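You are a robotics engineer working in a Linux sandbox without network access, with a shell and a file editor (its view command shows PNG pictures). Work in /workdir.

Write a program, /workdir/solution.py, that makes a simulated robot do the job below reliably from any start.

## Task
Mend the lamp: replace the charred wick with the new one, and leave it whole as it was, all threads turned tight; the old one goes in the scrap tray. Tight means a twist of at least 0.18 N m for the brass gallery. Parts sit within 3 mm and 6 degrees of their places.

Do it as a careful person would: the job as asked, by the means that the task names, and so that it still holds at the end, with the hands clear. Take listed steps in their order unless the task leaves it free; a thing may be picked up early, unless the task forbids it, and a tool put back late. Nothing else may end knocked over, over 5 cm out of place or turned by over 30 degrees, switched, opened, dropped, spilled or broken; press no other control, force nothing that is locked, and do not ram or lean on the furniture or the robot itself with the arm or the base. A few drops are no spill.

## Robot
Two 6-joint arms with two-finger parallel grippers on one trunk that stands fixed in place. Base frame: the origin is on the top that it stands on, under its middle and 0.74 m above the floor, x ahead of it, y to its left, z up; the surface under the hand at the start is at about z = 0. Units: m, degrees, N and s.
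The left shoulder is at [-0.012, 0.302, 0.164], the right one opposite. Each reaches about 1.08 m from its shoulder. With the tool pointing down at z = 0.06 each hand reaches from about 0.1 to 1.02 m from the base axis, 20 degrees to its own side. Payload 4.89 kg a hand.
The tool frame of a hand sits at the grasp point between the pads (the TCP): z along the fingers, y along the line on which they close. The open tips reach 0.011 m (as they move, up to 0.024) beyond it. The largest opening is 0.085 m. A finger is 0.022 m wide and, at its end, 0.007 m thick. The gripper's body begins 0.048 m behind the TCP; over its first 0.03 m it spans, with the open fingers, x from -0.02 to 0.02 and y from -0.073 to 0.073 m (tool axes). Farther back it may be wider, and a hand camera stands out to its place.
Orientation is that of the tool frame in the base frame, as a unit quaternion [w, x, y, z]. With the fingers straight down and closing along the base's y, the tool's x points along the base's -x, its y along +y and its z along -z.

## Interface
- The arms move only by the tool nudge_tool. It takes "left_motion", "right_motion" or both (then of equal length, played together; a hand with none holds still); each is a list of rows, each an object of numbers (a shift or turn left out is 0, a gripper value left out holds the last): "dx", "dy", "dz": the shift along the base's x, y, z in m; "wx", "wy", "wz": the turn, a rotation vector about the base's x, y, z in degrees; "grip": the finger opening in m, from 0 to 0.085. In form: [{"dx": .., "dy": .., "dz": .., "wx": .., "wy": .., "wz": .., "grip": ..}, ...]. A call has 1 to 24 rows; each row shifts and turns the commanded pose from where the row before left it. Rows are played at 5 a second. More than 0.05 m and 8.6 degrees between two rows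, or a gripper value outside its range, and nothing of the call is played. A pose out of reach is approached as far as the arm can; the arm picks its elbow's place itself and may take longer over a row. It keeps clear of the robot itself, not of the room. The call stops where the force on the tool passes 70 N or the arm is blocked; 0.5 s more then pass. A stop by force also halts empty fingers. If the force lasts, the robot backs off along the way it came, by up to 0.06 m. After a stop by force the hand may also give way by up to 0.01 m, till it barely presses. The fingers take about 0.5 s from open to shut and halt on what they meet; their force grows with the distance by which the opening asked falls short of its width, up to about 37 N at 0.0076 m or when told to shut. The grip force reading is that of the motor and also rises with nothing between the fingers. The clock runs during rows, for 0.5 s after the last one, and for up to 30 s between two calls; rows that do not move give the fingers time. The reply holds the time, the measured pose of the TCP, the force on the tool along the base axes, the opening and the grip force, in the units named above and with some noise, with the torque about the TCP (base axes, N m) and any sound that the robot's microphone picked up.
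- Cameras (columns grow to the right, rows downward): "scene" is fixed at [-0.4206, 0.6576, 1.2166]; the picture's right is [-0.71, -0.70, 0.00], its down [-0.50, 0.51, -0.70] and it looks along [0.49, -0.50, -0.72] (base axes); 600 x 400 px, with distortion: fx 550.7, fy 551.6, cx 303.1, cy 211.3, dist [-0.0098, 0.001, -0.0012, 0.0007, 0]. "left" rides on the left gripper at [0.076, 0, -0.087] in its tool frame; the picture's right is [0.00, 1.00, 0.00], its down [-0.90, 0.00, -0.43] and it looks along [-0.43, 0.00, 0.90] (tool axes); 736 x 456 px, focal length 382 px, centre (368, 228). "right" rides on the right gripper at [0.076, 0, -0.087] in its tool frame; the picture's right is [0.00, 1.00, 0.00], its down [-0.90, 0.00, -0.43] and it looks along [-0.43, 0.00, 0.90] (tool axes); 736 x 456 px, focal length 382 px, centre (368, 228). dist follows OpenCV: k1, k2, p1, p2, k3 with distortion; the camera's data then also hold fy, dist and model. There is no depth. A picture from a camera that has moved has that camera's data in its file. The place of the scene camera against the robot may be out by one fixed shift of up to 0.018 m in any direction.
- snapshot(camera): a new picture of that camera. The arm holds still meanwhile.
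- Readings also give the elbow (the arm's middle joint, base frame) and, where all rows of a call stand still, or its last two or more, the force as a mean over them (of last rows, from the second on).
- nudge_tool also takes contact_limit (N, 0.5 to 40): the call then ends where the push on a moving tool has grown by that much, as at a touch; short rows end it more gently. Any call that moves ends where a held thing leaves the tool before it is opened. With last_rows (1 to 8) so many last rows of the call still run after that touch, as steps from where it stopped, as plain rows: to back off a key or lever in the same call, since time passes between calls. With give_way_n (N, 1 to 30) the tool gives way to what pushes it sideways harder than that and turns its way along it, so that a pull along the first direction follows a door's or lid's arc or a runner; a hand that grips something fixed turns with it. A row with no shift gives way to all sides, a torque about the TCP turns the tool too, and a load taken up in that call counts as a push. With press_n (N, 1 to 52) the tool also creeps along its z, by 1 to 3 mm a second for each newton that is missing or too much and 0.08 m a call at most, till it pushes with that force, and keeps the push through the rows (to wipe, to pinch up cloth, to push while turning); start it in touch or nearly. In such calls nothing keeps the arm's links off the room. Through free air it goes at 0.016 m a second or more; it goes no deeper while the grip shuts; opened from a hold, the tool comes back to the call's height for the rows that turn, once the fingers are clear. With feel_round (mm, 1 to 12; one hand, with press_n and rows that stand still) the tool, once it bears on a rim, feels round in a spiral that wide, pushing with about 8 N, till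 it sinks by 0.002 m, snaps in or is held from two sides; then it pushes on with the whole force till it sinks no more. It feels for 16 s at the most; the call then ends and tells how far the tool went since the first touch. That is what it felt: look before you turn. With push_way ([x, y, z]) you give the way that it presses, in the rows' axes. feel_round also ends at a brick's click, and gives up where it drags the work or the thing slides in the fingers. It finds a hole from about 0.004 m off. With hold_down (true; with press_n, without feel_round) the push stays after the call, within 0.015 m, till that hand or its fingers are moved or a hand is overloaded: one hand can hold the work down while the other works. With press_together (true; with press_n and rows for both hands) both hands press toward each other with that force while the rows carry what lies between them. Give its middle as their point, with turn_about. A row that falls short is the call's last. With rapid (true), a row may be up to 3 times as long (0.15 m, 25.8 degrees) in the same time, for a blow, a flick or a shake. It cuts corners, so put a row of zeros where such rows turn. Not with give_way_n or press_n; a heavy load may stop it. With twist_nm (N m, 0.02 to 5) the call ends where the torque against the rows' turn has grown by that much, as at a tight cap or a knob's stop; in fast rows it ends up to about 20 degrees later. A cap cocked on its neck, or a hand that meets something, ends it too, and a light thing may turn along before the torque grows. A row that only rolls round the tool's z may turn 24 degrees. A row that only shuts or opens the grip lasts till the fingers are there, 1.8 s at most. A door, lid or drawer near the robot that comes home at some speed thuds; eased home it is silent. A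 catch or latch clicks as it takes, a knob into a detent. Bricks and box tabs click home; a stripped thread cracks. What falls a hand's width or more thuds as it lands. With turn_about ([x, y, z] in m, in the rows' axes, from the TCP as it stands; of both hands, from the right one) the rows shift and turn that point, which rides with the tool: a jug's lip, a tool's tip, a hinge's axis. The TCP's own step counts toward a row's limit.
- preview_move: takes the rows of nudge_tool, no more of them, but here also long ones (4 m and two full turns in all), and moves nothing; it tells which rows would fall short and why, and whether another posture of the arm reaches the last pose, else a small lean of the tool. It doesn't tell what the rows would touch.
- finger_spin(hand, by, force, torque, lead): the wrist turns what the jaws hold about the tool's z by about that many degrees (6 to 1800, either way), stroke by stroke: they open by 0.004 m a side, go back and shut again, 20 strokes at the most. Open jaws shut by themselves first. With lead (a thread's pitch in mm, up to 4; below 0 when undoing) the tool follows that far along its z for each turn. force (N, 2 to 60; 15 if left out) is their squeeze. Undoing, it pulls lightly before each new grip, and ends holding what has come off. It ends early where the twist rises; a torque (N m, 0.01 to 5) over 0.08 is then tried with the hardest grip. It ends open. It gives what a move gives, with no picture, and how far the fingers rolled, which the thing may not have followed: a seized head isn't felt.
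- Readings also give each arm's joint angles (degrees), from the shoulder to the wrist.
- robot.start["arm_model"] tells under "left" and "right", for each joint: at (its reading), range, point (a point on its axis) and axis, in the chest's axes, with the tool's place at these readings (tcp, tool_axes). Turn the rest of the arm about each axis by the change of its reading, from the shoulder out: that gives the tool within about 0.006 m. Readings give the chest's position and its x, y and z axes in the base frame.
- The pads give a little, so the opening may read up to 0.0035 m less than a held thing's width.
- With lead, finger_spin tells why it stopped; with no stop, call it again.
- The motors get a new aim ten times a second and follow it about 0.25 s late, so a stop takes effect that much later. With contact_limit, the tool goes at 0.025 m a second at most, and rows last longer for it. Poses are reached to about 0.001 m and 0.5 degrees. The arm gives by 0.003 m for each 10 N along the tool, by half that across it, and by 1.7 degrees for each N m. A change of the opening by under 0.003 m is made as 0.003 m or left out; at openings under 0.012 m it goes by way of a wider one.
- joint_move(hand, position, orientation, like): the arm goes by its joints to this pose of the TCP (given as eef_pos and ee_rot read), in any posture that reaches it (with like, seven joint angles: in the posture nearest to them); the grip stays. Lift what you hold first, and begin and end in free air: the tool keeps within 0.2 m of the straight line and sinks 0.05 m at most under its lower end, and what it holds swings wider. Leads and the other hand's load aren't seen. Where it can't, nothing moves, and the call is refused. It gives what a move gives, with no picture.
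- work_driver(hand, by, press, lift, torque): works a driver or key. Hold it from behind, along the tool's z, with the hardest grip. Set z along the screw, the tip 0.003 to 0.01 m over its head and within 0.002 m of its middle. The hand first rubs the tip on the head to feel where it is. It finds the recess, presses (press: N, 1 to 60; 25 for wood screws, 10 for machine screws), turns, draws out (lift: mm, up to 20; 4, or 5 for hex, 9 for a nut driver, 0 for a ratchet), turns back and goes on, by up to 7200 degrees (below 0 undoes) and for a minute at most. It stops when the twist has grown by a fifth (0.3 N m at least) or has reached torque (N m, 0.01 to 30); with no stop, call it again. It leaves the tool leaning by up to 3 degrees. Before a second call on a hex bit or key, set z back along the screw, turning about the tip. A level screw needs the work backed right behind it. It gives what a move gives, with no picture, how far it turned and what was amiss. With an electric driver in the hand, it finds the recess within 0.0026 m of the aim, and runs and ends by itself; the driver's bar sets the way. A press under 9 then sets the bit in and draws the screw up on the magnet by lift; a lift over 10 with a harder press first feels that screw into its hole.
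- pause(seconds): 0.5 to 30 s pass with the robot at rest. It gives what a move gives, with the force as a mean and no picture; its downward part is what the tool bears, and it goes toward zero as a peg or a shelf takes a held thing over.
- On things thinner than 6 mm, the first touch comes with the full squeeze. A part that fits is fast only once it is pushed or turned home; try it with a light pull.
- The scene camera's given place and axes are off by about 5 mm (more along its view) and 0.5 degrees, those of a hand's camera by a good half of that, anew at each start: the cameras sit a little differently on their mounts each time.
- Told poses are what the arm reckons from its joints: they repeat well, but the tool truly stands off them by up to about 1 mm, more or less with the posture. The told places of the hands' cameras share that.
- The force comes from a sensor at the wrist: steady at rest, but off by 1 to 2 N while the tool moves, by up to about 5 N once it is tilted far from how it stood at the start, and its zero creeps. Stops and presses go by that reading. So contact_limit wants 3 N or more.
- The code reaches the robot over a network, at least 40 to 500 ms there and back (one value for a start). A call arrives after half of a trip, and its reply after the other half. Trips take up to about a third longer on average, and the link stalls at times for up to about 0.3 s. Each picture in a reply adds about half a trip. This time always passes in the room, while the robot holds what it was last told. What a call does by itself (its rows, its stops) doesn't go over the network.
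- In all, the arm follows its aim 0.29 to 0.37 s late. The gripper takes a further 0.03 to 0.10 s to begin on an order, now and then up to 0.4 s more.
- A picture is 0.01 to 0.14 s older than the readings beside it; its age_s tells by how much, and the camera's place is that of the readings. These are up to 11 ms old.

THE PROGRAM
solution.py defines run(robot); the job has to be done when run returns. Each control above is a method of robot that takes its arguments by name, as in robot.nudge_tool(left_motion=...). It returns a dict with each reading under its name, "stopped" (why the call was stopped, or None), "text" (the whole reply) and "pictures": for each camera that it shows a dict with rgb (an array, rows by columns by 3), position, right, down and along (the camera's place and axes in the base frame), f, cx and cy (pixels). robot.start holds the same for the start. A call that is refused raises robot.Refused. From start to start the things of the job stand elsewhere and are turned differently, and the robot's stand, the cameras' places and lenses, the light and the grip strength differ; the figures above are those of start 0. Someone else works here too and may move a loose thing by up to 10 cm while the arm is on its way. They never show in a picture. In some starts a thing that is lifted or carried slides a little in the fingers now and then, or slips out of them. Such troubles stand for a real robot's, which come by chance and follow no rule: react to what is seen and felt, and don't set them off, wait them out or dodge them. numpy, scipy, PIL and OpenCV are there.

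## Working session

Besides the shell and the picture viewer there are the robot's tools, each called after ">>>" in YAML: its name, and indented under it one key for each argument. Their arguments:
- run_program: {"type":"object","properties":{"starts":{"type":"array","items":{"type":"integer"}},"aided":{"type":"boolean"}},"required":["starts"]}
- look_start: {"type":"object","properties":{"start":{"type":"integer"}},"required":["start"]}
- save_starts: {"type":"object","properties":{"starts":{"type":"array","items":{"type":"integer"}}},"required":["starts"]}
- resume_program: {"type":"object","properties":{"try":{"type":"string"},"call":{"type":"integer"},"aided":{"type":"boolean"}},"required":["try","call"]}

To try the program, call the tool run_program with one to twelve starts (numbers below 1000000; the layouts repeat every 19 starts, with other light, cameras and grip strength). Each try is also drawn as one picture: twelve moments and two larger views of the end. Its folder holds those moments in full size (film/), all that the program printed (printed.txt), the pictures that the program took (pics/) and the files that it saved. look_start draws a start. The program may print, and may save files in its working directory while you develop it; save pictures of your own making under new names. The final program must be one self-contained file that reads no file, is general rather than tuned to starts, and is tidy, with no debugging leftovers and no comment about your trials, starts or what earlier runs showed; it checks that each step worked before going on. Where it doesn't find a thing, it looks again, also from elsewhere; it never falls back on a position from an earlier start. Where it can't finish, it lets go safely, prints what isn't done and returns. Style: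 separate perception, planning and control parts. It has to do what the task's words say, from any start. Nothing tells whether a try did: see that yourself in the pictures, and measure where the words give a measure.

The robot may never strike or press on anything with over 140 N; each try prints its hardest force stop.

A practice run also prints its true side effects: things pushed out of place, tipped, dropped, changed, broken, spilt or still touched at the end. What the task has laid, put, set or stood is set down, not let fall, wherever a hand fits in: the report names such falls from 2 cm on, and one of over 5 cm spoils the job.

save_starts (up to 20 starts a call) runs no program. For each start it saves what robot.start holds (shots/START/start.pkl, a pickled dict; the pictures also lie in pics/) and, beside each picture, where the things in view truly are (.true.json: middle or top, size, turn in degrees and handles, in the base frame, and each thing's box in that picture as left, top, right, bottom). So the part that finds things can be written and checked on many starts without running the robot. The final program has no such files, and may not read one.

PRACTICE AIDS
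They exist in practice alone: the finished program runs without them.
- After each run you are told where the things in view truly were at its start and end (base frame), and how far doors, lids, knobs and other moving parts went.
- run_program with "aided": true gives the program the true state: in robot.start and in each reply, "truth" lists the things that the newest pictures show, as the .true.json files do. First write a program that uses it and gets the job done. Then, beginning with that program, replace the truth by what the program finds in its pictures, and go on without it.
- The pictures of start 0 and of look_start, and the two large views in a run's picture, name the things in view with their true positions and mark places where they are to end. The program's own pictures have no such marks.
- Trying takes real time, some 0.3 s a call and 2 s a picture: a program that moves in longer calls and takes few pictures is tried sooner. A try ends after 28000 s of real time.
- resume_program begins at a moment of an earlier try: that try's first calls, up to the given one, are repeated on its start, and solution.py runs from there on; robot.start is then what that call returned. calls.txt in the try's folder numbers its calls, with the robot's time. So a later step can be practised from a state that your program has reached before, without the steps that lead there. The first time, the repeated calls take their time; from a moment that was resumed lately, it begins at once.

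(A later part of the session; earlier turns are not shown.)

```bash
cd /workdir; cat src/c_percep.py
```

```text
# ---------------------------------------------------------------------------
# Perception
# ---------------------------------------------------------------------------

MOUNT_DOUBT = 0.012  # how far a hand's camera may be from its told place
STANDING_SLACK = (0.003, 0.003, 0.0005, 0, 0)
FREE_SLACK = (0.002, 0.002, 0.002, 0.04, 0.04)


class View:
    """A picture with its camera, and what is drawn from it: edges and colours."""

    def __init__(self, picture, mount=np.zeros(6), table_colour=None):
        self.rgb = picture["rgb"]
        self.told_axes = np.array([picture[k] for k in ("right", "down", "along")], float)
        self.told_eye = np.array(picture["position"], float)
        self.focal = float(picture["f"])
        self.centre = np.array([picture["cx"], picture["cy"]], float) - 0.5
        self.mount_at(mount)
        self.open = np.ones(self.rgb.shape[:2], np.uint8)
        self.open[[0, -1]] = self.open[:, [0, -1]] = 0
        light = cv2.GaussianBlur(np.log(self.rgb.astype(np.float32) + 20.0), (0, 0), 0.7)
        self.slopes = [cv2.Scharr(light, cv2.CV_32F, *order, scale=1 / 32) for order in ((1, 0), (0, 1))]
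        self.grain = self._grain()
        red, green, blue = cv2.split(np.log(cv2.GaussianBlur(self.rgb.astype(np.float32), (0, 0), 1.0) + 4.0))
        colours = np.dstack([red - blue, green - (red + blue) / 2, (red + green + blue) / 3])
        self.table_colour = self._table_colour(colours) if table_colour is None else table_colour
        self.colours = colours - self.table_colour
        self.bare = (self.colours[..., 0] < 0.17) & (np.abs(self.colours[..., 1]) < 0.06)

    def _grain(self):
        """For each pixel the doubled angle of the edge there, of length one if it is clear."""
        x, y = self.slopes
        parts = np.dstack([(x * x - y * y).sum(2), (2 * x * y).sum(2), (x * x + y * y).sum(2)])
        parts /= parts[..., 2:] + 6.0 * np.percentile(parts[::4, ::4, 2], 35) + 1e-6
        return cv2.GaussianBlur(parts[..., :2], (0, 0), 1.0)

    def _table_colour(self, colours):
        """The colour of the blue table top, which fills much of an overview."""
        pixels = colours[self.open > 0]
        pixels = pixels[pixels[:, 1] < 0.15]
        return np.median(pixels[pixels[:, 0] < np.percentile(pixels[:, 0], 8) + 0.15], axis=0)

    def behind(self, bodies):
        """This view without what the bodies hide; each is given by points that span it."""
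        view = copy.copy(self)
        view.open = self.open.copy()
        for points in bodies:
            cv2.fillConvexPoly(view.open, cv2.convexHull(self.project(points).astype(np.int32)), 0)
        return view

    def mount_at(self, mount):
        """Corrects the told camera by a shift and a turn, both in its own axes."""
        self.mount = mount
        self.eye = self.told_eye + mount[:3] @ self.told_axes
        self.axes = turn(mount[3:]) @ self.told_axes

    def project(self, points):
        local = (points - self.eye) @ self.axes.T
        return local[..., :2] / np.maximum(local[..., 2:], 1e-3) * self.focal + self.centre

    def index(self, pixels):
        """Rows and columns of the nearest pixels; those outside fall on the border."""
        rows, columns = self.open.shape
        return (np.clip(pixels[..., 1] + 0.5, 0, rows - 1).astype(int),
                np.clip(pixels[..., 0] + 0.5, 0, columns - 1).astype(int))

    def on_level(self, pixel, height):
        """Where the ray of a pixel meets a level plane."""
        ray = np.r_[(pixel - self.centre) / self.focal, 1.0] @ self.axes
        return self.eye + ray * (height - self.eye[2]) / min(ray[2], -1e-3)

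    def outline(self, shape, pose, pixels_apart=2.5):
        """The shape's edges in this picture: points in its own frame, and pixel normals."""
        frame = tipped(pose.axis)
        spacing = pixels_apart * np.linalg.norm(self.eye - pose.at(shape.height / 2)) / self.focal
        points, directions = shape.edges((self.eye - pose.foot) @ frame, spacing)
        world = pose.foot + points @ frame.T
        along = unit(self.project(world + 1e-4 * directions @ frame.T) - self.project(world) + 1e-9)
        return points, np.c_[-along[:, 1], along[:, 0]]

    def nearest_edges(self, pixels, normals, reach):
        """Per pixel the best edge along its normal: how far off it is, and how clear."""
        steps = np.arange(-reach - 0.25, reach + 0.3, 0.25)
        line = (pixels[:, None] + normals[:, None] * steps[:, None]).astype(np.float32)
        x, y = (cv2.remap(s, line[..., 0], line[..., 1], cv2.INTER_CUBIC) for s in self.slopes)
        nx, ny = normals[:, 0, None, None], normals[:, 1, None, None]
        across, along = np.linalg.norm(x * nx + y * ny, axis=2), np.linalg.norm(y * nx - x * ny, axis=2)
        peak = (across[:, 1:-1] >= across[:, :-2]) & (across[:, 1:-1] > across[:, 2:])
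        merit = np.sqrt(across[:, 1:-1]) * peak * np.exp(-0.5 * (steps[1:-1] / reach) ** 2)
        each, best = np.arange(len(pixels)), merit.argmax(axis=1) + 1
        low, top, high = (across[each, best + k] for k in (-1, 0, 1))
        off = steps[best] + 0.125 * np.clip((high - low) / (2 * top - low - high + 1e-9), -1, 1)
        clear = (top ** 2 - along[each, best] ** 2) / (top ** 2 + along[each, best] ** 2 + 0.012 ** 2)
        return off, np.maximum(clear, 0) * (merit.max(axis=1) > 0) * self.open[self.index(pixels)]


def adjust(shape, views, pose, slack, mount_slack=None, reaches=(3.0, 2.0, 1.5, 1.5)):
    """Fits the shape's pose to the edges in the pictures, and the camera's mount if asked.

    slack holds how far each of the five values of Pose.moved may be off. Returns
    the pose and the share of the shape's edges that the pictures bear out.
    """
    slack = np.r_[slack, [] if mount_slack is None else mount_slack]
    free = np.flatnonzero(slack)
    change = np.zeros(len(slack))
    mount = views[0].mount

    def pixels(values, outlines):
        moved = pose.moved(values)
        for view in views if mount_slack is not None else ():
            view.mount_at(mount + values[5:])
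        frame = tipped(moved.axis)
        return [view.project(moved.foot + points @ frame.T) for view, (points, _) in zip(views, outlines)]

    for reach in reaches:
        outlines = [view.outline(shape, pose.moved(change)) for view in views]
        normals = np.vstack([n for _, n in outlines])
        here = pixels(change, outlines)
        off, clear = np.hstack([view.nearest_edges(p, n, reach) for view, p, (_, n) in zip(views, here, outlines)])
        slopes = np.column_stack([
            ((np.vstack(pixels(change + 0.01 * slack[k] * np.eye(len(slack))[k], outlines))
              - np.vstack(here)) * normals).sum(axis=1) * 100 for k in free])
        step = np.zeros(len(free))
        for _ in range(6):
            weight = 0.3 * clear ** 2 / (1 + ((off - slopes @ step) / (0.35 * reach)) ** 2) ** 2
            step = np.linalg.solve(slopes.T @ (slopes * weight[:, None]) + np.eye(len(free)),
                                   slopes.T @ (weight * off) - change[free] / slack[free])
        change[free] += step * slack[free]
    shown = np.hstack([view.open[view.index(p)] for view, p in zip(views, pixels(change, outlines))])
    borne_out = (clear > 0.6) & (np.abs(off - slopes @ step) < 1.0)
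    return pose.moved(change), borne_out.sum() / max(shown.sum(), 0.6 * len(shown), 1)


def edge_scores(view, shape, pose, shifts):
    """How well the shape's edges lie on the picture's, for each shift of the pose."""
    points, normals = view.outline(shape, pose.moved(np.r_[shifts.mean(axis=0), 0, 0]))
    keep = slice(None, None, 1 + len(points) // 160)
    world = (pose.foot + points[keep] @ tipped(pose.axis).T).astype(np.float32)
    nx, ny = normals[keep].T
    where = view.index(view.project(world + shifts[:, None].astype(np.float32)))
    found, shown = view.grain[where], view.open[where]
    agreement = (found[..., 0] * (nx * nx - ny * ny) + found[..., 1] * (2 * nx * ny)) * shown
    return agreement.sum(axis=1) / np.maximum(shown.sum(axis=1), 0.6 * len(world) + 1)


def search(view, shape, pose, radius):
    """The level shifts of the pose, up to radius, that fit the picture best, as (score, pose)."""
    step = 2.0 * np.linalg.norm(view.eye - pose.at(shape.height)) / view.focal
    ticks = step * np.arange(-int(radius / step), int(radius / step) + 1)
    scores = np.zeros((len(ticks), len(ticks)), np.float32)
    blocks = np.array_split(np.arange(len(ticks)), 1 + len(ticks) // 40)
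    for rows in blocks:
        for columns in blocks:
            x, y = np.meshgrid(ticks[rows], ticks[columns], indexing="ij")
            shifts = np.c_[x.ravel(), y.ravel(), np.zeros(x.size)]
            scores[np.ix_(rows, columns)] = edge_scores(view, shape, pose, shifts).reshape(x.shape)
    peaks = np.argwhere(scores == cv2.dilate(scores, np.ones((5, 5), np.uint8)))
    peaks = peaks[np.argsort(-scores[tuple(peaks.T)])]
    return [(scores[i, j], pose.moved(np.array([ticks[i], ticks[j], 0, 0, 0]))) for i, j in peaks[:3]]


def candidates(view, shape, guesses, radius, slack, count=3):
    """The likeliest poses round the guesses, refined, as (pose, share of edges borne out); the best first."""
    peaks = sorted((peak for guess in guesses for peak in search(view, shape, guess, radius)), key=lambda p: -p[0])
    return sorted((adjust(shape, [view], pose, slack) for _, pose in peaks[:count]), key=lambda fit: -fit[1])


def upright(view, shape, place, radius, doubt):
    """The pose and share of a thing standing near the place, for a camera up to doubt nearer or farther than told."""
    guesses = [standing(level(place, height)) for height in np.arange(-doubt, doubt + 0.001, 0.004)]
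    return candidates(view, shape, guesses, radius, (0.003, 0.003, 0.0005 + doubt / 5, 0, 0))[0]


def calibrate(views, shape, guess):
    """The hand camera's true mount, from pictures of one thing taken all round it."""
    seen = [upright(view, shape, guess.foot, 0.015, MOUNT_DOUBT)[0].foot for view in views]
    rows = np.vstack([np.c_[np.eye(3)[:, :2], -view.told_axes.T] for view in views])
    solution = np.linalg.lstsq(rows, np.hstack(seen), rcond=None)[0]
    for view in views:
        view.mount_at(view.mount + np.r_[solution[2:], 0, 0, 0])
    pose, share = adjust(shape, views, standing(level(solution)), (0.002, 0.002, 0, 0, 0),
                         (0.003, 0.003, 0.003, 0.4, 0.4, 0.4), (4.0, 3.0, 2.0, 1.5, 1.5))
    return views[0].mount, pose, share


def in_fingers(view, tool, shape, held):
    """How a thing sits between the fingers, in the tool's frame, and the share of edges borne out.

    held is how it sat before. Its weight may have drawn it straight down; a knock may also have
    shifted it sideways between the flat pads, or swung it about the closing line.
    """
    def best_shift(pose, shifts):
        scores = edge_scores(view, shape, pose, shifts)
        return scores.max(), Pose(pose.foot + shifts[scores.argmax()], pose.axis)

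    before = tool.to_base(held)
    drops = np.arange(-0.006, shape.height / 2, 0.0005)[:, None] * -UP
    drawn = adjust(shape, [view], best_shift(before, drops)[1], (0.0005, 0.0005, 0.002, 0.015, 0.015))
    shifts = np.vstack([drops[::2] + x * tool.rotation[:, 0] for x in np.arange(-0.008, 0.0081, 0.0005)])
    pads = tool.backed(-0.012).position
    swings = [turn(angle * tool.rotation[:, 1]) for angle in range(-20, 21, 5)]
    guesses = [best_shift(Pose(pads + swing @ (before.foot - pads), swing @ before.axis), shifts) for swing in swings]
    knocked = adjust(shape, [view], max(guesses, key=lambda guess: guess[0])[1], FREE_SLACK)
    pose, share = knocked if knocked[1] > drawn[1] + 0.2 else drawn
    return tool.to_tool(pose), share


def in_lamp(view, part, lamp):
    """The pose of the lamp's topmost part, in its seat or askew on it; None if it is not there."""
    seat = standing(level(lamp.foot, part.seat))
    rises = np.arange(0, 0.0141, 0.0005)[:, None] * UP
    risen = standing(seat.foot + rises[edge_scores(view, part.shape, seat, rises).argmax()])
    centred = adjust(part.shape, [view], risen, (0.0007, 0.0007, 0.001, 0.02, 0.02))
    askew = candidates(view, part.shape, [standing(seat.foot + 0.004 * UP)], 0.012, FREE_SLACK)[0]
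    pose, share = askew if askew[1] > centred[1] + 0.15 else centred
    return pose if share > part.plain else None


def colour_of(view, shape, pose):
    """The middling colour of what the shape covers in the picture."""
    points, _ = view.outline(shape, pose)
    inside = view.project(pose.foot + points @ tipped(pose.axis).T)
    where = view.index(inside + 0.15 * (inside.mean(axis=0) - inside))
    return np.median(view.colours[where], axis=0)


def sightings(view, part):
    """Rough places on the table of patches that have the part's colour and about its size."""
    low, high = part.colours
    patches = ((view.colours > low) & (view.colours < high)).all(axis=2) & (view.open > 0)
    patches = cv2.morphologyEx(patches.astype(np.uint8), cv2.MORPH_CLOSE, np.ones((3, 3), np.uint8))
    _, _, boxes, middles = cv2.connectedComponentsWithStats(patches)
    size = np.hypot(2 * part.shape.radius, part.shape.height)
    places = []
    for box, middle in zip(boxes[1:], middles[1:]):
        place = view.on_level(middle, part.shape.height / 2)
        scale = (place - view.eye) @ view.axes[2] / view.focal
        if box[4] * scale ** 2 > 0.06 * size ** 2 and 0.35 * size < box[2:4].max() * scale < 1.7 * size:
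            places.append(level(place))
    return places


def recognise(view, part, guesses, radius):
    """The part resting as in one of the guesses and within radius of it, as (pose, share); or None."""
    upright = tilt_of(guesses[0].axis) < 1
    low, high = np.array(part.colours)[:, :2]
    for pose, share in candidates(view, part.shape, guesses, radius, STANDING_SLACK if upright else FREE_SLACK):
        hue = colour_of(view, part.shape, pose)[:2]
        if share > (0.42 if part is CHIMNEY else 0.55) and (hue > low).all() and (hue < high).all():
            return (pose if upright or part is not NEW_WICK else band_at_foot(view, pose)), share
    return None


def band_at_foot(view, pose):
    """The pose of a lying wick, turned round if need be so that its brass band is at its foot."""
    sides = [pose.at(height) + SLEEVE.radius * UP for height in (0.0036, SLEEVE.height - 0.0036)]
    foot, top = view.colours[view.index(view.project(np.array(sides)))][:, 0]
    return pose if foot > top else Pose(pose.at(SLEEVE.height), -pose.axis)


def discover(view, part, tilts, near, floor_under):
    """Every (pose, share) of the part at these tilts: wherever its colour shows, and widely round near."""
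    areas = [(place, 0.03) for place in sightings(view, part)] + ([] if near is None else [(near, 0.15)])
    fits = [recognise(view, part, [part.shape.resting(floor_under(place), tilt, yaw)
                                   for yaw in (range(0, 360, 15) if tilt else [0])], radius)
            for place, radius in areas for tilt in tilts]
    return [fit for fit in fits if fit]


@dataclass
class Rectangle:
    """A footprint on the table; its length lies along yaw."""
    middle: np.ndarray
    yaw: float
    size: tuple

    def local(self, points):
        return (points - self.middle) @ turn(self.yaw * UP)

    def point(self, along, across):
        return self.middle + along * heading(self.yaw) + across * heading(self.yaw + 90)


class TableMap:
    """A level plane seen from above: 1 where bare table showed through it, -1 where not, 0 unseen."""
    CELL = 0.005

    def __init__(self, views, height=0.0):
        x, y = np.meshgrid(np.arange(-0.2, 0.85, self.CELL), np.arange(-0.9, 0.9, self.CELL), indexing="ij")
        self.points = np.dstack([x, y, np.zeros_like(x)])
        self.cells = np.zeros(x.shape, np.float32)
        for view in views:
            where = view.index(view.project(self.points + height * UP))
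            shown = view.open[where] > 0
            self.cells[shown & (self.cells == 0)] = -1
            self.cells[shown & view.bare[where]] = 1
        self.far_edge = x[(self.cells > 0).sum(axis=1) > 40].max(initial=0.0)

    def still_bare(self, view, place, radius):
        """Whether a new picture shows nothing on the table round the place; notes it if it does."""
        disc = np.linalg.norm(self.points - place, axis=2) < radius
        covered = cv2.erode(view.open, np.ones((15, 15), np.uint8)) & ~view.bare
        bare = covered[view.index(view.project(self.points[disc]))].sum() * self.CELL ** 2 < 0.0004
        if not bare:
            self.cells[disc] = -1
        return bare

    def find_rectangle(self, size, yaws, allowed, open_side=False):
        """The covered rectangle with bare table round it, and how clear it is (2 at best).

        With open_side, the long side to the left of yaw need not border on bare table.
        """
        half = int(np.hypot(*size) / 2 / self.CELL) + 4
        ticks = self.CELL * np.arange(-half, half + 1)
        grid = np.dstack(np.meshgrid(ticks, ticks, [0.0], indexing="ij"))[:, :, :3]
        best = (None, -np.inf)
        for yaw in yaws:
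            local = grid @ turn(yaw * UP)
            beyond = (np.abs(local[..., :2]) - np.divide(size, 2)).max(axis=2)
            counted = local[..., 1] < (0.0 if open_side else np.inf)
            inside, outside = (beyond < 0) & (beyond > -0.03) & counted, (beyond > 0) & (beyond < 0.02) & counted
            scores = cv2.filter2D(self.cells, -1, outside / outside.sum() - inside / inside.sum())
            cell = np.unravel_index(np.where(allowed, scores, -np.inf).argmax(), scores.shape)
            if scores[cell] > best[1]:
                best = (Rectangle(self.points[cell], yaw, size), scores[cell])
        return best
```

```bash
cd /workdir; cat src/d_plan.py src/e_ctrl.py | head -c 29500
```

```text
# ---------------------------------------------------------------------------
# Planning
# ---------------------------------------------------------------------------

def chain(start, end, radius, count):
    """Spheres, as rows of x, y, z and radius, along a line."""
    return np.c_[np.linspace(start, end, count), np.full(count, radius)]


def sphere_gaps(points, spheres):
    """For each point its distance from the nearest of the spheres."""
    return (np.linalg.norm(points[:, None] - spheres[:, :3], axis=2) - spheres[:, 3]).min(axis=1, initial=np.inf)


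def finger_tip(opening):
    """How far the finger tips reach beyond the grasp point."""
    return np.interp(opening, [0.024, 0.054, 0.07, 0.085], [0.0245, 0.0206, 0.017, 0.011])


def hand_spheres(tool, opening):
    """Spheres that cover the fingers, the gripper's body and the camera."""
    tip, gap = finger_tip(opening), opening / 2
    half = [(x, gap + 0.005, tip - back, 0.006) for x in (-0.006, 0.006) for back in (0.006, 0.016, 0.028)]
    half += [(0, gap + 0.014, tip - 0.045, 0.017), (0, 0.026 + 0.6 * gap, -0.045, 0.021),
             (0, 0.045, -0.068, 0.021), (0.08, 0.02, -0.102, 0.026)]
    body = [(0, 0, -0.068, 0.021), (0, 0, -0.112, 0.04), (0, 0, -0.15, 0.045), (0, 0, -0.195, 0.045),
            (0.045, 0, -0.125, 0.025)]
    spheres = np.vstack([half, np.array(half) * [1, -1, 1, 1], body])
    return np.c_[tool.position + spheres[:, :3] @ tool.rotation.T, spheres[:, 3]]


def finger_screens(tool, opening):
    """For each finger the corners of a body that covers it in the hand camera's picture."""
    tip, gap = finger_tip(opening) + 0.002, opening / 2
    pad = [(x, y, z) for x in (-0.012, 0.012) for y in (gap - 0.001, gap + 0.009) for z in (tip, tip - 0.04)]
    link = [(x, y, z) for x in (-0.02, 0.02) for y, z in
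            ((gap + 0.003, tip - 0.035), (gap + 0.026, tip - 0.035), (0.075, -0.055), (gap + 0.003, -0.055))]
    return [tool.position + np.array(corners) * [1, side, 1] @ tool.rotation.T
            for corners in (pad, link) for side in (-1, 1)]


def pad_screens(tool, opening):
    """Only the near halves of the pads, which is all that hides a thing between them."""
    tip, gap = finger_tip(opening) + 0.001, opening / 2
    pad = [(x, y, z) for x in (0.004, 0.012) for y in (gap - 0.0003, gap + 0.012) for z in (tip, tip - 0.038)]
    return [tool.position + np.array(pad) * [1, side, 1] @ tool.rotation.T for side in (-1, 1)]


class Linkage:
    """The geometry of one arm with its elbow up."""
    UPPER, FORE, ASIDE, KNUCKLE, WRIST = 0.425, 0.392, 0.134, 0.1, 0.242

    def __init__(self, start, side):
        self.shoulder = np.add(start["chest position"], start["arm_model"][side]["point"][0])
        self.hand = 1.0 if side == "right" else -1.0

    def plane(self, tool):
        """The azimuth of the plane in which the arm bends."""
        wrist = level(tool.backed(self.WRIST).position - self.shoulder)
        return bearing(wrist) - self.hand * np.degrees(np.arcsin(min(1.0, self.ASIDE / np.linalg.norm(wrist))))

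    def roll(self, tool):
        """The last joint's angle: nought with the camera on the shoulder's side."""
        upright = tipped(-tool.rotation[:, 2]).T @ tool.rotation
        return wrap(bearing(upright[:, 0]) - self.plane(tool) - 180.0)

    def posed(self, position, roll, back=UP):
        """The hand at this place and roll, with its back end pointing the given way."""
        plane = self.plane(Tool(position, tipped(back) @ facing(0.0)))
        return Tool(position, tipped(back) @ facing(plane + 180.0 + roll))

    def spheres(self, tool, opening):
        """Spheres that cover the arm from the shoulder to the finger tips."""
        ahead = heading(self.plane(tool))
        aside = self.hand * np.cross(UP, ahead)
        wrist = tool.backed(self.WRIST).position
        knuckle = wrist - self.KNUCKLE * unit(self.hand * np.cross(tool.rotation[:, 2], aside))
        reach = knuckle - self.ASIDE * aside - self.shoulder
        span = np.linalg.norm(reach)
        cosine = (self.UPPER ** 2 + span ** 2 - self.FORE ** 2) / (2 * self.UPPER * span)
        rise = np.arctan2(reach[2], reach @ ahead) + np.arccos(np.clip(cosine, -1.0, 1.0))
        elbow = self.shoulder + self.UPPER * (np.cos(rise) * ahead + np.sin(rise) * UP)
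        return np.vstack([chain(self.shoulder + 0.138 * aside, elbow + 0.138 * aside, 0.065, 8),
                          chain(elbow, self.shoulder + reach, 0.05, 9),
                          chain(self.shoulder + reach, knuckle, 0.05, 4), chain(knuckle, wrist, 0.055, 3),
                          hand_spheres(tool, opening)])

    def sweep(self, start, goal, step):
        """Poses from start to goal on an arc round the shoulder, one for each row."""
        def values(tool):
            offset = tool.position - self.shoulder
            return np.r_[bearing(offset), np.hypot(*offset[:2]), offset[2], self.roll(tool), -tool.rotation[:, 2]]
        first, last = values(start), values(goal)
        count = max(1, int(np.linalg.norm(goal.position - start.position) / step))
        while True:
            tools = [self.posed(self.shoulder + v[1] * heading(v[0]) + v[2] * UP, v[3], unit(v[4:]))
                     for v in np.linspace(first, last, count + 1)]
            rows = np.array([difference(a, b) for a, b in zip(tools, tools[1:])])
            excess = max(np.linalg.norm(rows[:, :3], axis=1).max() / step,
                         np.linalg.norm(rows[:, 3:], axis=1).max() / 8.0)
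            if excess <= 1.0:
                return tools[1:]
            count = int(count * excess) + 1


def difference(start, goal):
    """The shift and the turn that take one pose of the hand to another."""
    return np.r_[goal.position - start.position,
                 Rotation.from_matrix(goal.rotation @ start.rotation.T).as_rotvec(degrees=True)]


def straight(start, goal, step):
    """Poses from start to goal on a straight line, one for each row."""
    way = difference(start, goal)
    count = int(max(np.linalg.norm(way[:3]) / step, np.linalg.norm(way[3:]) / 8.0)) + 1
    return [Tool(start.position + way[:3] * k / count, turn(way[3:] * k / count) @ start.rotation)
            for k in range(1, count + 1)]


def arriving(tool):
    """The end of a way that leads to a pose in free air."""
    return [tool]


def entering(tool):
    """The end of a way that comes in along the fingers."""
    return [tool.backed(back) for back in (0.15, 0.11, 0.07, 0.03, 0.0)]


def lowering(tool):
    """The end of a way that comes down from above."""
    return [tool.shifted(height * UP) for height in (0.1, 0.06, 0.03, 0.0)]


def likeness(one, other):
    """1 for equal poses of the hand, falling towards 0 as they differ."""
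    way = difference(one, other)
    return float(np.exp(-np.sum((way / ([0.03] * 3 + [15.0, 15.0, 60.0])) ** 2)))


@dataclass
class Load:
    """A part in the fingers, with its pose in the tool's frame."""
    part: Part
    pose: Pose

    @property
    def lean(self):
        """The angle between the part's axis and the fingers."""
        return tilt_of(-self.pose.axis)

    def setting(self, pose, near):
        """The pose of the hand that puts the part into this pose, turned least from the rotation near."""
        rotation = tipped(pose.axis, near @ self.pose.axis) @ near
        return Tool(pose.foot - rotation @ self.pose.foot, rotation)


def grasp_of(part, pose, azimuth, lean=0.0, sunk=0.008):
    """The pose of the hand that takes the part; a leaning hand reaches across its axis by sunk."""
    rotation = tipped(pose.axis) @ facing(azimuth, lean)
    fingers, tip = rotation[:, 2], finger_tip(part.width)
    across = fingers - (fingers @ pose.axis) * pose.axis
    tips = pose.at(part.hold - tip + 0.009 * np.linalg.norm(across)) + sunk * across
    return Tool(tips - tip * fingers, rotation)


def grasps(part, pose):
    """The ways of taking a loose part, as (cost, tool); the cheap ones let the hand stand it upright."""
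    tilt, yaw = tilt_of(pose.axis), bearing(pose.axis)
    if tilt < 30:
        return [(abs(lean) / 12, grasp_of(part, pose, azimuth, lean))
                for azimuth in range(0, 360, 15) for lean in (0, 12, -12, 24, -24, 36)]
    options = [(max(lean, tilt - lean) / 20 + 3 * (lean > 70) - 200 * sunk,
                grasp_of(part, pose, yaw + 90 + 90 * side, side * lean, sunk))
               for side in (1, -1) for lean in range(25, 126, 10) for sunk in (0.008, 0.006, 0.004, 0.002)]
    return [(cost, tool) for cost, tool in options if tilt_of(-tool.rotation[:, 2]) < 62
            and tool.backed(-finger_tip(part.width)).position[2] - 0.011 * abs(tool.rotation[2, 0]) > 0.002]


class World:
    """What is known to stand where, and the room that this leaves for the working arm."""
    MAST = np.vstack([chain((0.01, 0, 0.1), (-0.15, 0, 0.72), 0.025, 16),
                      chain((-0.06, 0, 0.085), (0.055, 0, 0.085), 0.035, 5), [[0, 0, 0.02, 0.055]]])

    def __init__(self, linkage):
        self.linkage = linkage
        self.lamp = self.tray = self.leaflet = self.table = None
        self.fitted = [OLD_WICK, GALLERY, THIMBLE, CHIMNEY, SHADE]
        self.loose = {}
        self.other_arm = np.zeros((0, 4))

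    @property
    def lamp_shape(self):
        return lamp_with(*self.fitted)

    def forget(self, part):
        self.loose.pop(part, None)
        self.fitted = [other for other in self.fitted if other is not part]

    def is_seated(self, part, pose):
        return np.linalg.norm(pose.foot - level(self.lamp.foot, part.seat)) < 0.0027 and tilt_of(pose.axis) < 5

    def in_tray(self, point):
        return self.tray is not None and (np.abs(self.tray.local(point)[:2]) < np.divide(TRAY_SIZE, 2)).all()

    def floor_under(self, point):
        return level(point, TRAY_FLOOR if self.in_tray(point) else 0.0)

    def bodies(self, apart_from):
        """For each tall thing but this part, points that span it."""
        bodies = [part.shape.hull(pose) for part, pose in self.loose.items() if part is not apart_from]
        if self.leaflet is not None:
            cut = [(-LEAFLET_SIZE[1] / 2, 0.0), (LEAFLET_SIZE[1] / 2, 0.0), LEAFLET_TOP]
            bodies.append(np.array([self.leaflet.point(end * LEAFLET_SIZE[0], across) + height * UP
                                    for end in (-0.5, 0.5) for across, height in cut]))
        return bodies + [self.lamp_shape.hull(self.lamp)]

    def gaps(self, spheres, apart_from=()):
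        """For each sphere its distance from the nearest thing."""
        points = spheres[:, :3]
        gaps = [sphere_gaps(points, self.MAST), sphere_gaps(points, self.other_arm)]
        gaps += [part.shape.distance(pose, points) for part, pose in self.loose.items() if part not in apart_from]
        if self.lamp is not None and FONT not in apart_from:
            gaps.append(self.lamp_shape.distance(self.lamp, points))
        if self.table is not None:
            gaps.append(self.table.far_edge - points[:, 0])
        if self.tray is not None:
            beyond = (np.abs(self.tray.local(points)[:, :2]) - np.divide(TRAY_SIZE, 2)).max(axis=1)
            gaps.append(np.hypot(beyond, np.maximum(points[:, 2] - TRAY_HEIGHT, 0)))
        if self.leaflet is not None:
            along, across, height = self.leaflet.local(points).T
            run, rise = unit(np.array([LEAFLET_TOP[0] + LEAFLET_SIZE[1] / 2, LEAFLET_TOP[1]]))
            face = run * height - rise * (across + LEAFLET_SIZE[1] / 2)
            cut = np.max([face, across - LEAFLET_SIZE[1] / 2, height - LEAFLET_TOP[1]], axis=0)
            gaps.append(np.hypot(np.maximum(cut, 0), np.maximum(np.abs(along) - LEAFLET_SIZE[0] / 2, 0)) - 0.008)
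        return np.min(gaps, axis=0) - spheres[:, 3]

    def clearance(self, tools, opening, load=None, apart_from=()):
        """The least room round the working arm in these poses."""
        spheres = np.vstack([self.linkage.spheres(tool, opening) for tool in tools])
        if (spheres[:, 2] - spheres[:, 3]).min() < 0.001:
            return -1.0
        if load is not None:
            points = np.vstack([load.part.shape.hull(tool.to_base(load.pose)) for tool in tools])
            spheres = np.vstack([spheres, np.c_[points, np.zeros(len(points))]])
        return self.gaps(spheres, apart_from).min()

    def route(self, start, goal, opening, load, step):
        """Poses that lead up from start, over everything on the table and down to goal."""
        def depth(tool):
            spheres = hand_spheres(tool, opening)
            lowest = (spheres[:, 2] - spheres[:, 3]).min()
            if load is not None:
                lowest = min(lowest, load.part.shape.hull(tool.to_base(load.pose))[:, 2].min())
            return tool.position[2] - lowest

        over = max(CHIMNEY.shape.height, self.lamp_shape.height) + 0.03 + max(depth(start), depth(goal))
        best, most = None, -np.inf
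        for height in max(over, start.position[2], goal.position[2]) + np.arange(0, 0.19, 0.03):
            first, last = (Tool(level(tool.position, height), tool.rotation) for tool in (start, goal))
            arc = self.linkage.sweep(first, last, step)
            room = self.clearance(arc[::2], opening, load)
            if room > most + 0.002:
                best, most = straight(start, first, step) + [first] + arc + [last] + straight(last, goal, step), room
            if room > 0.015:
                break
        return best, most

    def roomy(self, options, approach, opening, load=None, apart_from=()):
        """Those of the (cost, tool) options that leave room for the approach; tight ones cost more."""
        kept = []
        for cost, tool in options:
            roll = abs(self.linkage.roll(tool))
            room = self.clearance(approach(tool), opening, load, apart_from) if roll < 150 else 0.0
            if room > 0.003:
                kept.append((cost + roll / 900 + max(0.0, 0.035 - room) / 0.012, tool))
        return kept

    def over_lamp(self, height, roll):
        return self.linkage.posed(level(self.lamp.foot, height), roll)

    def free_rolls(self, height, opening):
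        """The ends of the widest range through which the hand can roll over the lamp."""
        runs = [[]]
        for roll in range(-150, 151, 15):
            if self.clearance([self.over_lamp(height, roll)], opening, apart_from=(FONT,)) > 0.005:
                runs[-1].append(roll)
            else:
                runs.append([])
        widest = max(runs, key=len)
        if len(widest) < 7:
            raise Blocked("there is no room for the hand to turn over the lamp")
        return widest[0], widest[-1]

    def free_spots(self, part):
        """Places on bare table for setting the part down, the best first."""
        bare = cv2.distanceTransform((self.table.cells > 0).astype(np.uint8), cv2.DIST_L2, 5) * self.table.CELL
        spots = self.table.points[::3, ::3][bare[::3, ::3] > part.shape.radius + 0.03]
        from_shoulder = np.linalg.norm(level(self.linkage.shoulder) - spots, axis=1)
        spots = spots[(from_shoulder > 0.33) & (from_shoulder < 0.7) & (spots[:, 0] > 0.2)]
        room = np.min([self.gaps(np.c_[spots + height * UP, np.full(len(spots), radius)])
                       for height, radius in ((0.02, part.shape.radius), (0.11, 0.06), (0.2, 0.06))], axis=0)
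        cost = np.linalg.norm(spots - level(self.lamp.foot), axis=1) - 8 * np.minimum(room, 0.11)
        return spots[np.argsort(cost)][:120:20]

    def settings(self, load, place, step):
        """Ways of putting the load down here, as (cost, tool): upright, or else lying where it is easily taken."""
        part, options = load.part, []
        for near in map(facing, range(0, 360, step)):
            options.append((0.0, load.setting(standing(place), near)))
            if load.lean > 45 and part.fallen:
                yaw = bearing(near @ load.pose.axis)
                lying = part.shape.resting(place, max(part.fallen), yaw)
                again = [(5.0, grasp_of(part, lying, yaw + 180, 55, 0.0))]
                options += [(cost, load.setting(lying, near)) for cost, _ in self.roomy(again, entering, part.width)]
        return options

# ---------------------------------------------------------------------------
# Control
# ---------------------------------------------------------------------------

class Arm:
    """One arm with its fingers and its camera."""
    STILL = np.zeros(6)
    WIDE = 0.085

    def __init__(self, robot, side):
        self.robot, self.side, self.reply = robot, side, robot.start
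        self.linkage = Linkage(robot.start, side)
        self.aim = self.tool  # the commanded pose, round which the measured one scatters
        self.mount, self.table_colour = np.zeros(6), None
        self.load = None

    def reading(self, name):
        return np.array(self.reply[f"{self.side}_{name}"], float)

    @property
    def tool(self):
        return Tool(self.reading("eef_pos"), Rotation.from_quat(np.roll(self.reading("ee_rot"), -1)).as_matrix())

    @property
    def opening(self):
        return float(self.reading("opening"))

    @property
    def carried(self):
        """The pose of the load in the base frame."""
        return self.tool.to_base(self.load.pose)

    @property
    def roll(self):
        return self.linkage.roll(self.tool)

    @property
    def torque(self):
        """The twist on the hand about the upright, anticlockwise from above."""
        return float(self.reading("ft_torque")[2])

    def _call(self, control, **arguments):
        try:
            return getattr(self.robot, control)(**arguments)
        except self.robot.Refused as refusal:
            raise Trouble(f"the robot refused a call ({refusal})") from refusal

    def _motion(self, rows):
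        keys = ("dx", "dy", "dz", "wx", "wy", "wz")
        return {f"{self.side}_motion": [dict(zip(keys, map(float, row))) for row in rows]}

    def _rows(self, tools):
        return [difference(a, b) for a, b in zip([self.aim] + tools, tools)]

    def play(self, rows, **options):
        """Plays rows of shifts and turns; returns whether they were stopped on the way."""
        rows = np.array(rows)
        rows[:, :3] = np.diff(rows[:, :3].cumsum(axis=0).round(4), axis=0, prepend=0)  # whole tenths of a millimetre
        for first in range(0, len(rows), 24):
            self.reply = self._call("nudge_tool", **self._motion(rows[first:first + 24]), **options)
            for row in rows[first:first + 24]:
                self.aim = Tool(self.aim.position + row[:3], turn(row[3:]) @ self.aim.rotation)
            stopped = self.reply["stopped"] or ""
            astray = "press_n" not in options and np.linalg.norm(self.aim.position - self.tool.position) > 0.012
            if stopped or astray:
                self.aim = self.tool
            if self.load and ("left the tool" in stopped or self.opening < self.load.part.width - 0.006):
                name, self.load = self.load.part.name, None
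                raise Trouble(f"the {name} slipped out of the fingers")
            if stopped:
                return True
            if astray:
                raise Trouble(f"the {self.side} hand did not get where it was sent")
        return False

    def can_follow(self, route, ends):
        sample = route[::-(1 + len(route) // 18)][::-1] + ends
        return "fall short" not in self._call("preview_move", **self._motion(self._rows(sample)))["text"]

    def follow(self, tools):
        """Moves through free air along these poses, and makes good what it misses the last one by."""
        for _ in range(3):
            if self.play(self._rows(tools) + [self.STILL]):
                break
            miss = difference(self.aim, self.tool)
            if np.linalg.norm(miss[:3]) < 0.0018 and np.linalg.norm(miss[3:]) < 1.5:
                self.aim = Tool(self.aim.position + 0.2 * miss[:3], turn(0.2 * miss[3:]) @ self.aim.rotation)
                return
            self.aim = self.tool
            tools = straight(self.aim, tools[-1], 0.01)
        raise Trouble(f"the {self.side} hand was held up on its way")

    def move(self, goal, step=0.025):
        self.follow(straight(self.aim, goal, step))

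    def slide(self, shift, step, limit=None):
        """Shifts the hand in a straight line; with a limit in newtons, returns whether it met that force."""
        start, way, count = self.aim, unit(shift), int(np.linalg.norm(shift) / step) + 1
        met = self.play([np.r_[shift / count, 0, 0, 0]] * count, **({} if limit is None else {"contact_limit": limit}))
        if met and "row's line" in self.reply["stopped"]:
            self.aim = start.shifted(way * (way @ (self.tool.position - start.position)))
        return met

    def twist(self, degrees, step, **options):
        """Rolls the hand about its fingers, anticlockwise from above; returns how far, and if it was stopped."""
        count, before = int(np.ceil(abs(degrees) / step)) or 1, self.roll
        rows = [np.r_[0, 0, 0, -self.aim.rotation[:, 2] * degrees / count]] * count
        met = self.play([self.STILL] * (3 if "press_n" in options else 0) + rows, **options)
        self.aim = Tool(level(self.aim.position, self.tool.position[2]), self.aim.rotation)
        return abs(self.roll - before), met

    def open_to(self, opening):
        self.reply = self._call("nudge_tool", **{f"{self.side}_motion": [{"grip": float(min(opening, self.WIDE))}]})

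    def grip(self, part, pose):
        """Shuts the fingers on the part that stands in this pose."""
        self.open_to(part.width - 0.01 if part.width > 0.022 else 0.0)
        if abs(self.opening - part.width) > 0.0045:
            raise Trouble(f"the fingers did not shut on the {part.name}")
        held = self.tool.to_tool(pose)
        self.load = Load(part, Pose(held.foot * [1, 0, 1], unit(held.axis * [1, 0, 1])))

    def let_go(self):
        self.load = None
        self.open_to(self.opening + 0.014)

    def look(self):
        """Takes a picture, measures the load in it, and returns the view of all the rest."""
        picture = self._call("snapshot", camera=self.side)["pictures"][self.side]
        view = View(picture, self.mount, self.table_colour)
        self.table_colour = view.table_colour
        bodies = finger_screens(self.tool, self.opening)
        if self.load:
            shape = self.load.part.shape
            pose, share = in_fingers(view.behind(pad_screens(self.tool, self.opening)), self.tool, shape, self.load.pose)
            if share > 0.3:
                self.load.pose = pose
            bodies.append(shape.hull(self.carried))
        return view.behind(bodies)


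class Mover:
    """Brings the working hand about without touching anything."""

    def __init__(self, arm, other, world):
        self.arm, self.other, self.world = arm, other, world

    def rest_other(self):
        """Folds the other arm upright and turns its bulk away from the work."""
        other, linkage = self.other, self.other.linkage
        rest = linkage.posed(level(linkage.shoulder, 0.68) + 0.26 * heading(130), -30.0)
        other.follow(linkage.sweep(other.aim, rest, 0.045))
        self.world.other_arm = linkage.spheres(rest, Arm.WIDE)

    def _way(self, ends, opening):
        """Poses that lead to the first of the ends, if the arm can follow them and go on through the rest."""
        arm, way = self.arm, difference(self.arm.aim, ends[0])
        if np.linalg.norm(way[:2]) < 0.02 and np.linalg.norm(way[3:]) < 20:
            route, room = straight(arm.aim, ends[0], 0.025), np.inf
        else:
            route, room = self.world.route(arm.aim, ends[0], opening, arm.load, 0.03 if arm.load else 0.045)
        return route if room > 0 and arm.can_follow(route, ends[1:]) else None

    def travel(self, goal):
        route = self._way([goal], self.arm.opening)
        if route is None:
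            raise Blocked("there is no clear way for the hand")
        self.arm.follow(route)

    def choose(self, options, approach, opening, apart_from=()):
        """The cheapest of the (cost, tool) options that the arm can reach, with a little to spare."""
        options = self.world.roomy(options, approach, opening, self.arm.load, apart_from)
        for _ in range(min(len(options), 50)):
            tool = options.pop(np.argmin([cost for cost, _ in options]))[1]
            if self._way(approach(tool) + [tool.shifted(-0.012 * UP)], opening):
                return tool
            options = [(cost + likeness(tool, other), other) for cost, other in options]
        raise Blocked("the hand cannot get there")

    def go_to_best(self, options, apart_from=()):
        self.travel(self.choose(options, arriving, self.arm.opening, apart_from))

    def go_over(self, place, height, apart_from=()):
        """Brings the hand upright over the place, or as near to that as there is room for."""
        self.go_to_best([(abs(roll - 60) / 120 + 20 * rise, self.arm.linkage.posed(level(place, height + rise), roll))
                         for roll in range(-120, 121, 30) for rise in (0.0, 0.08)], apart_from)

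    def withdraw(self):
        """Takes the hand up and away from the things."""
        self.go_over(self.arm.linkage.shoulder + 0.34 * heading(35), 0.42)
```

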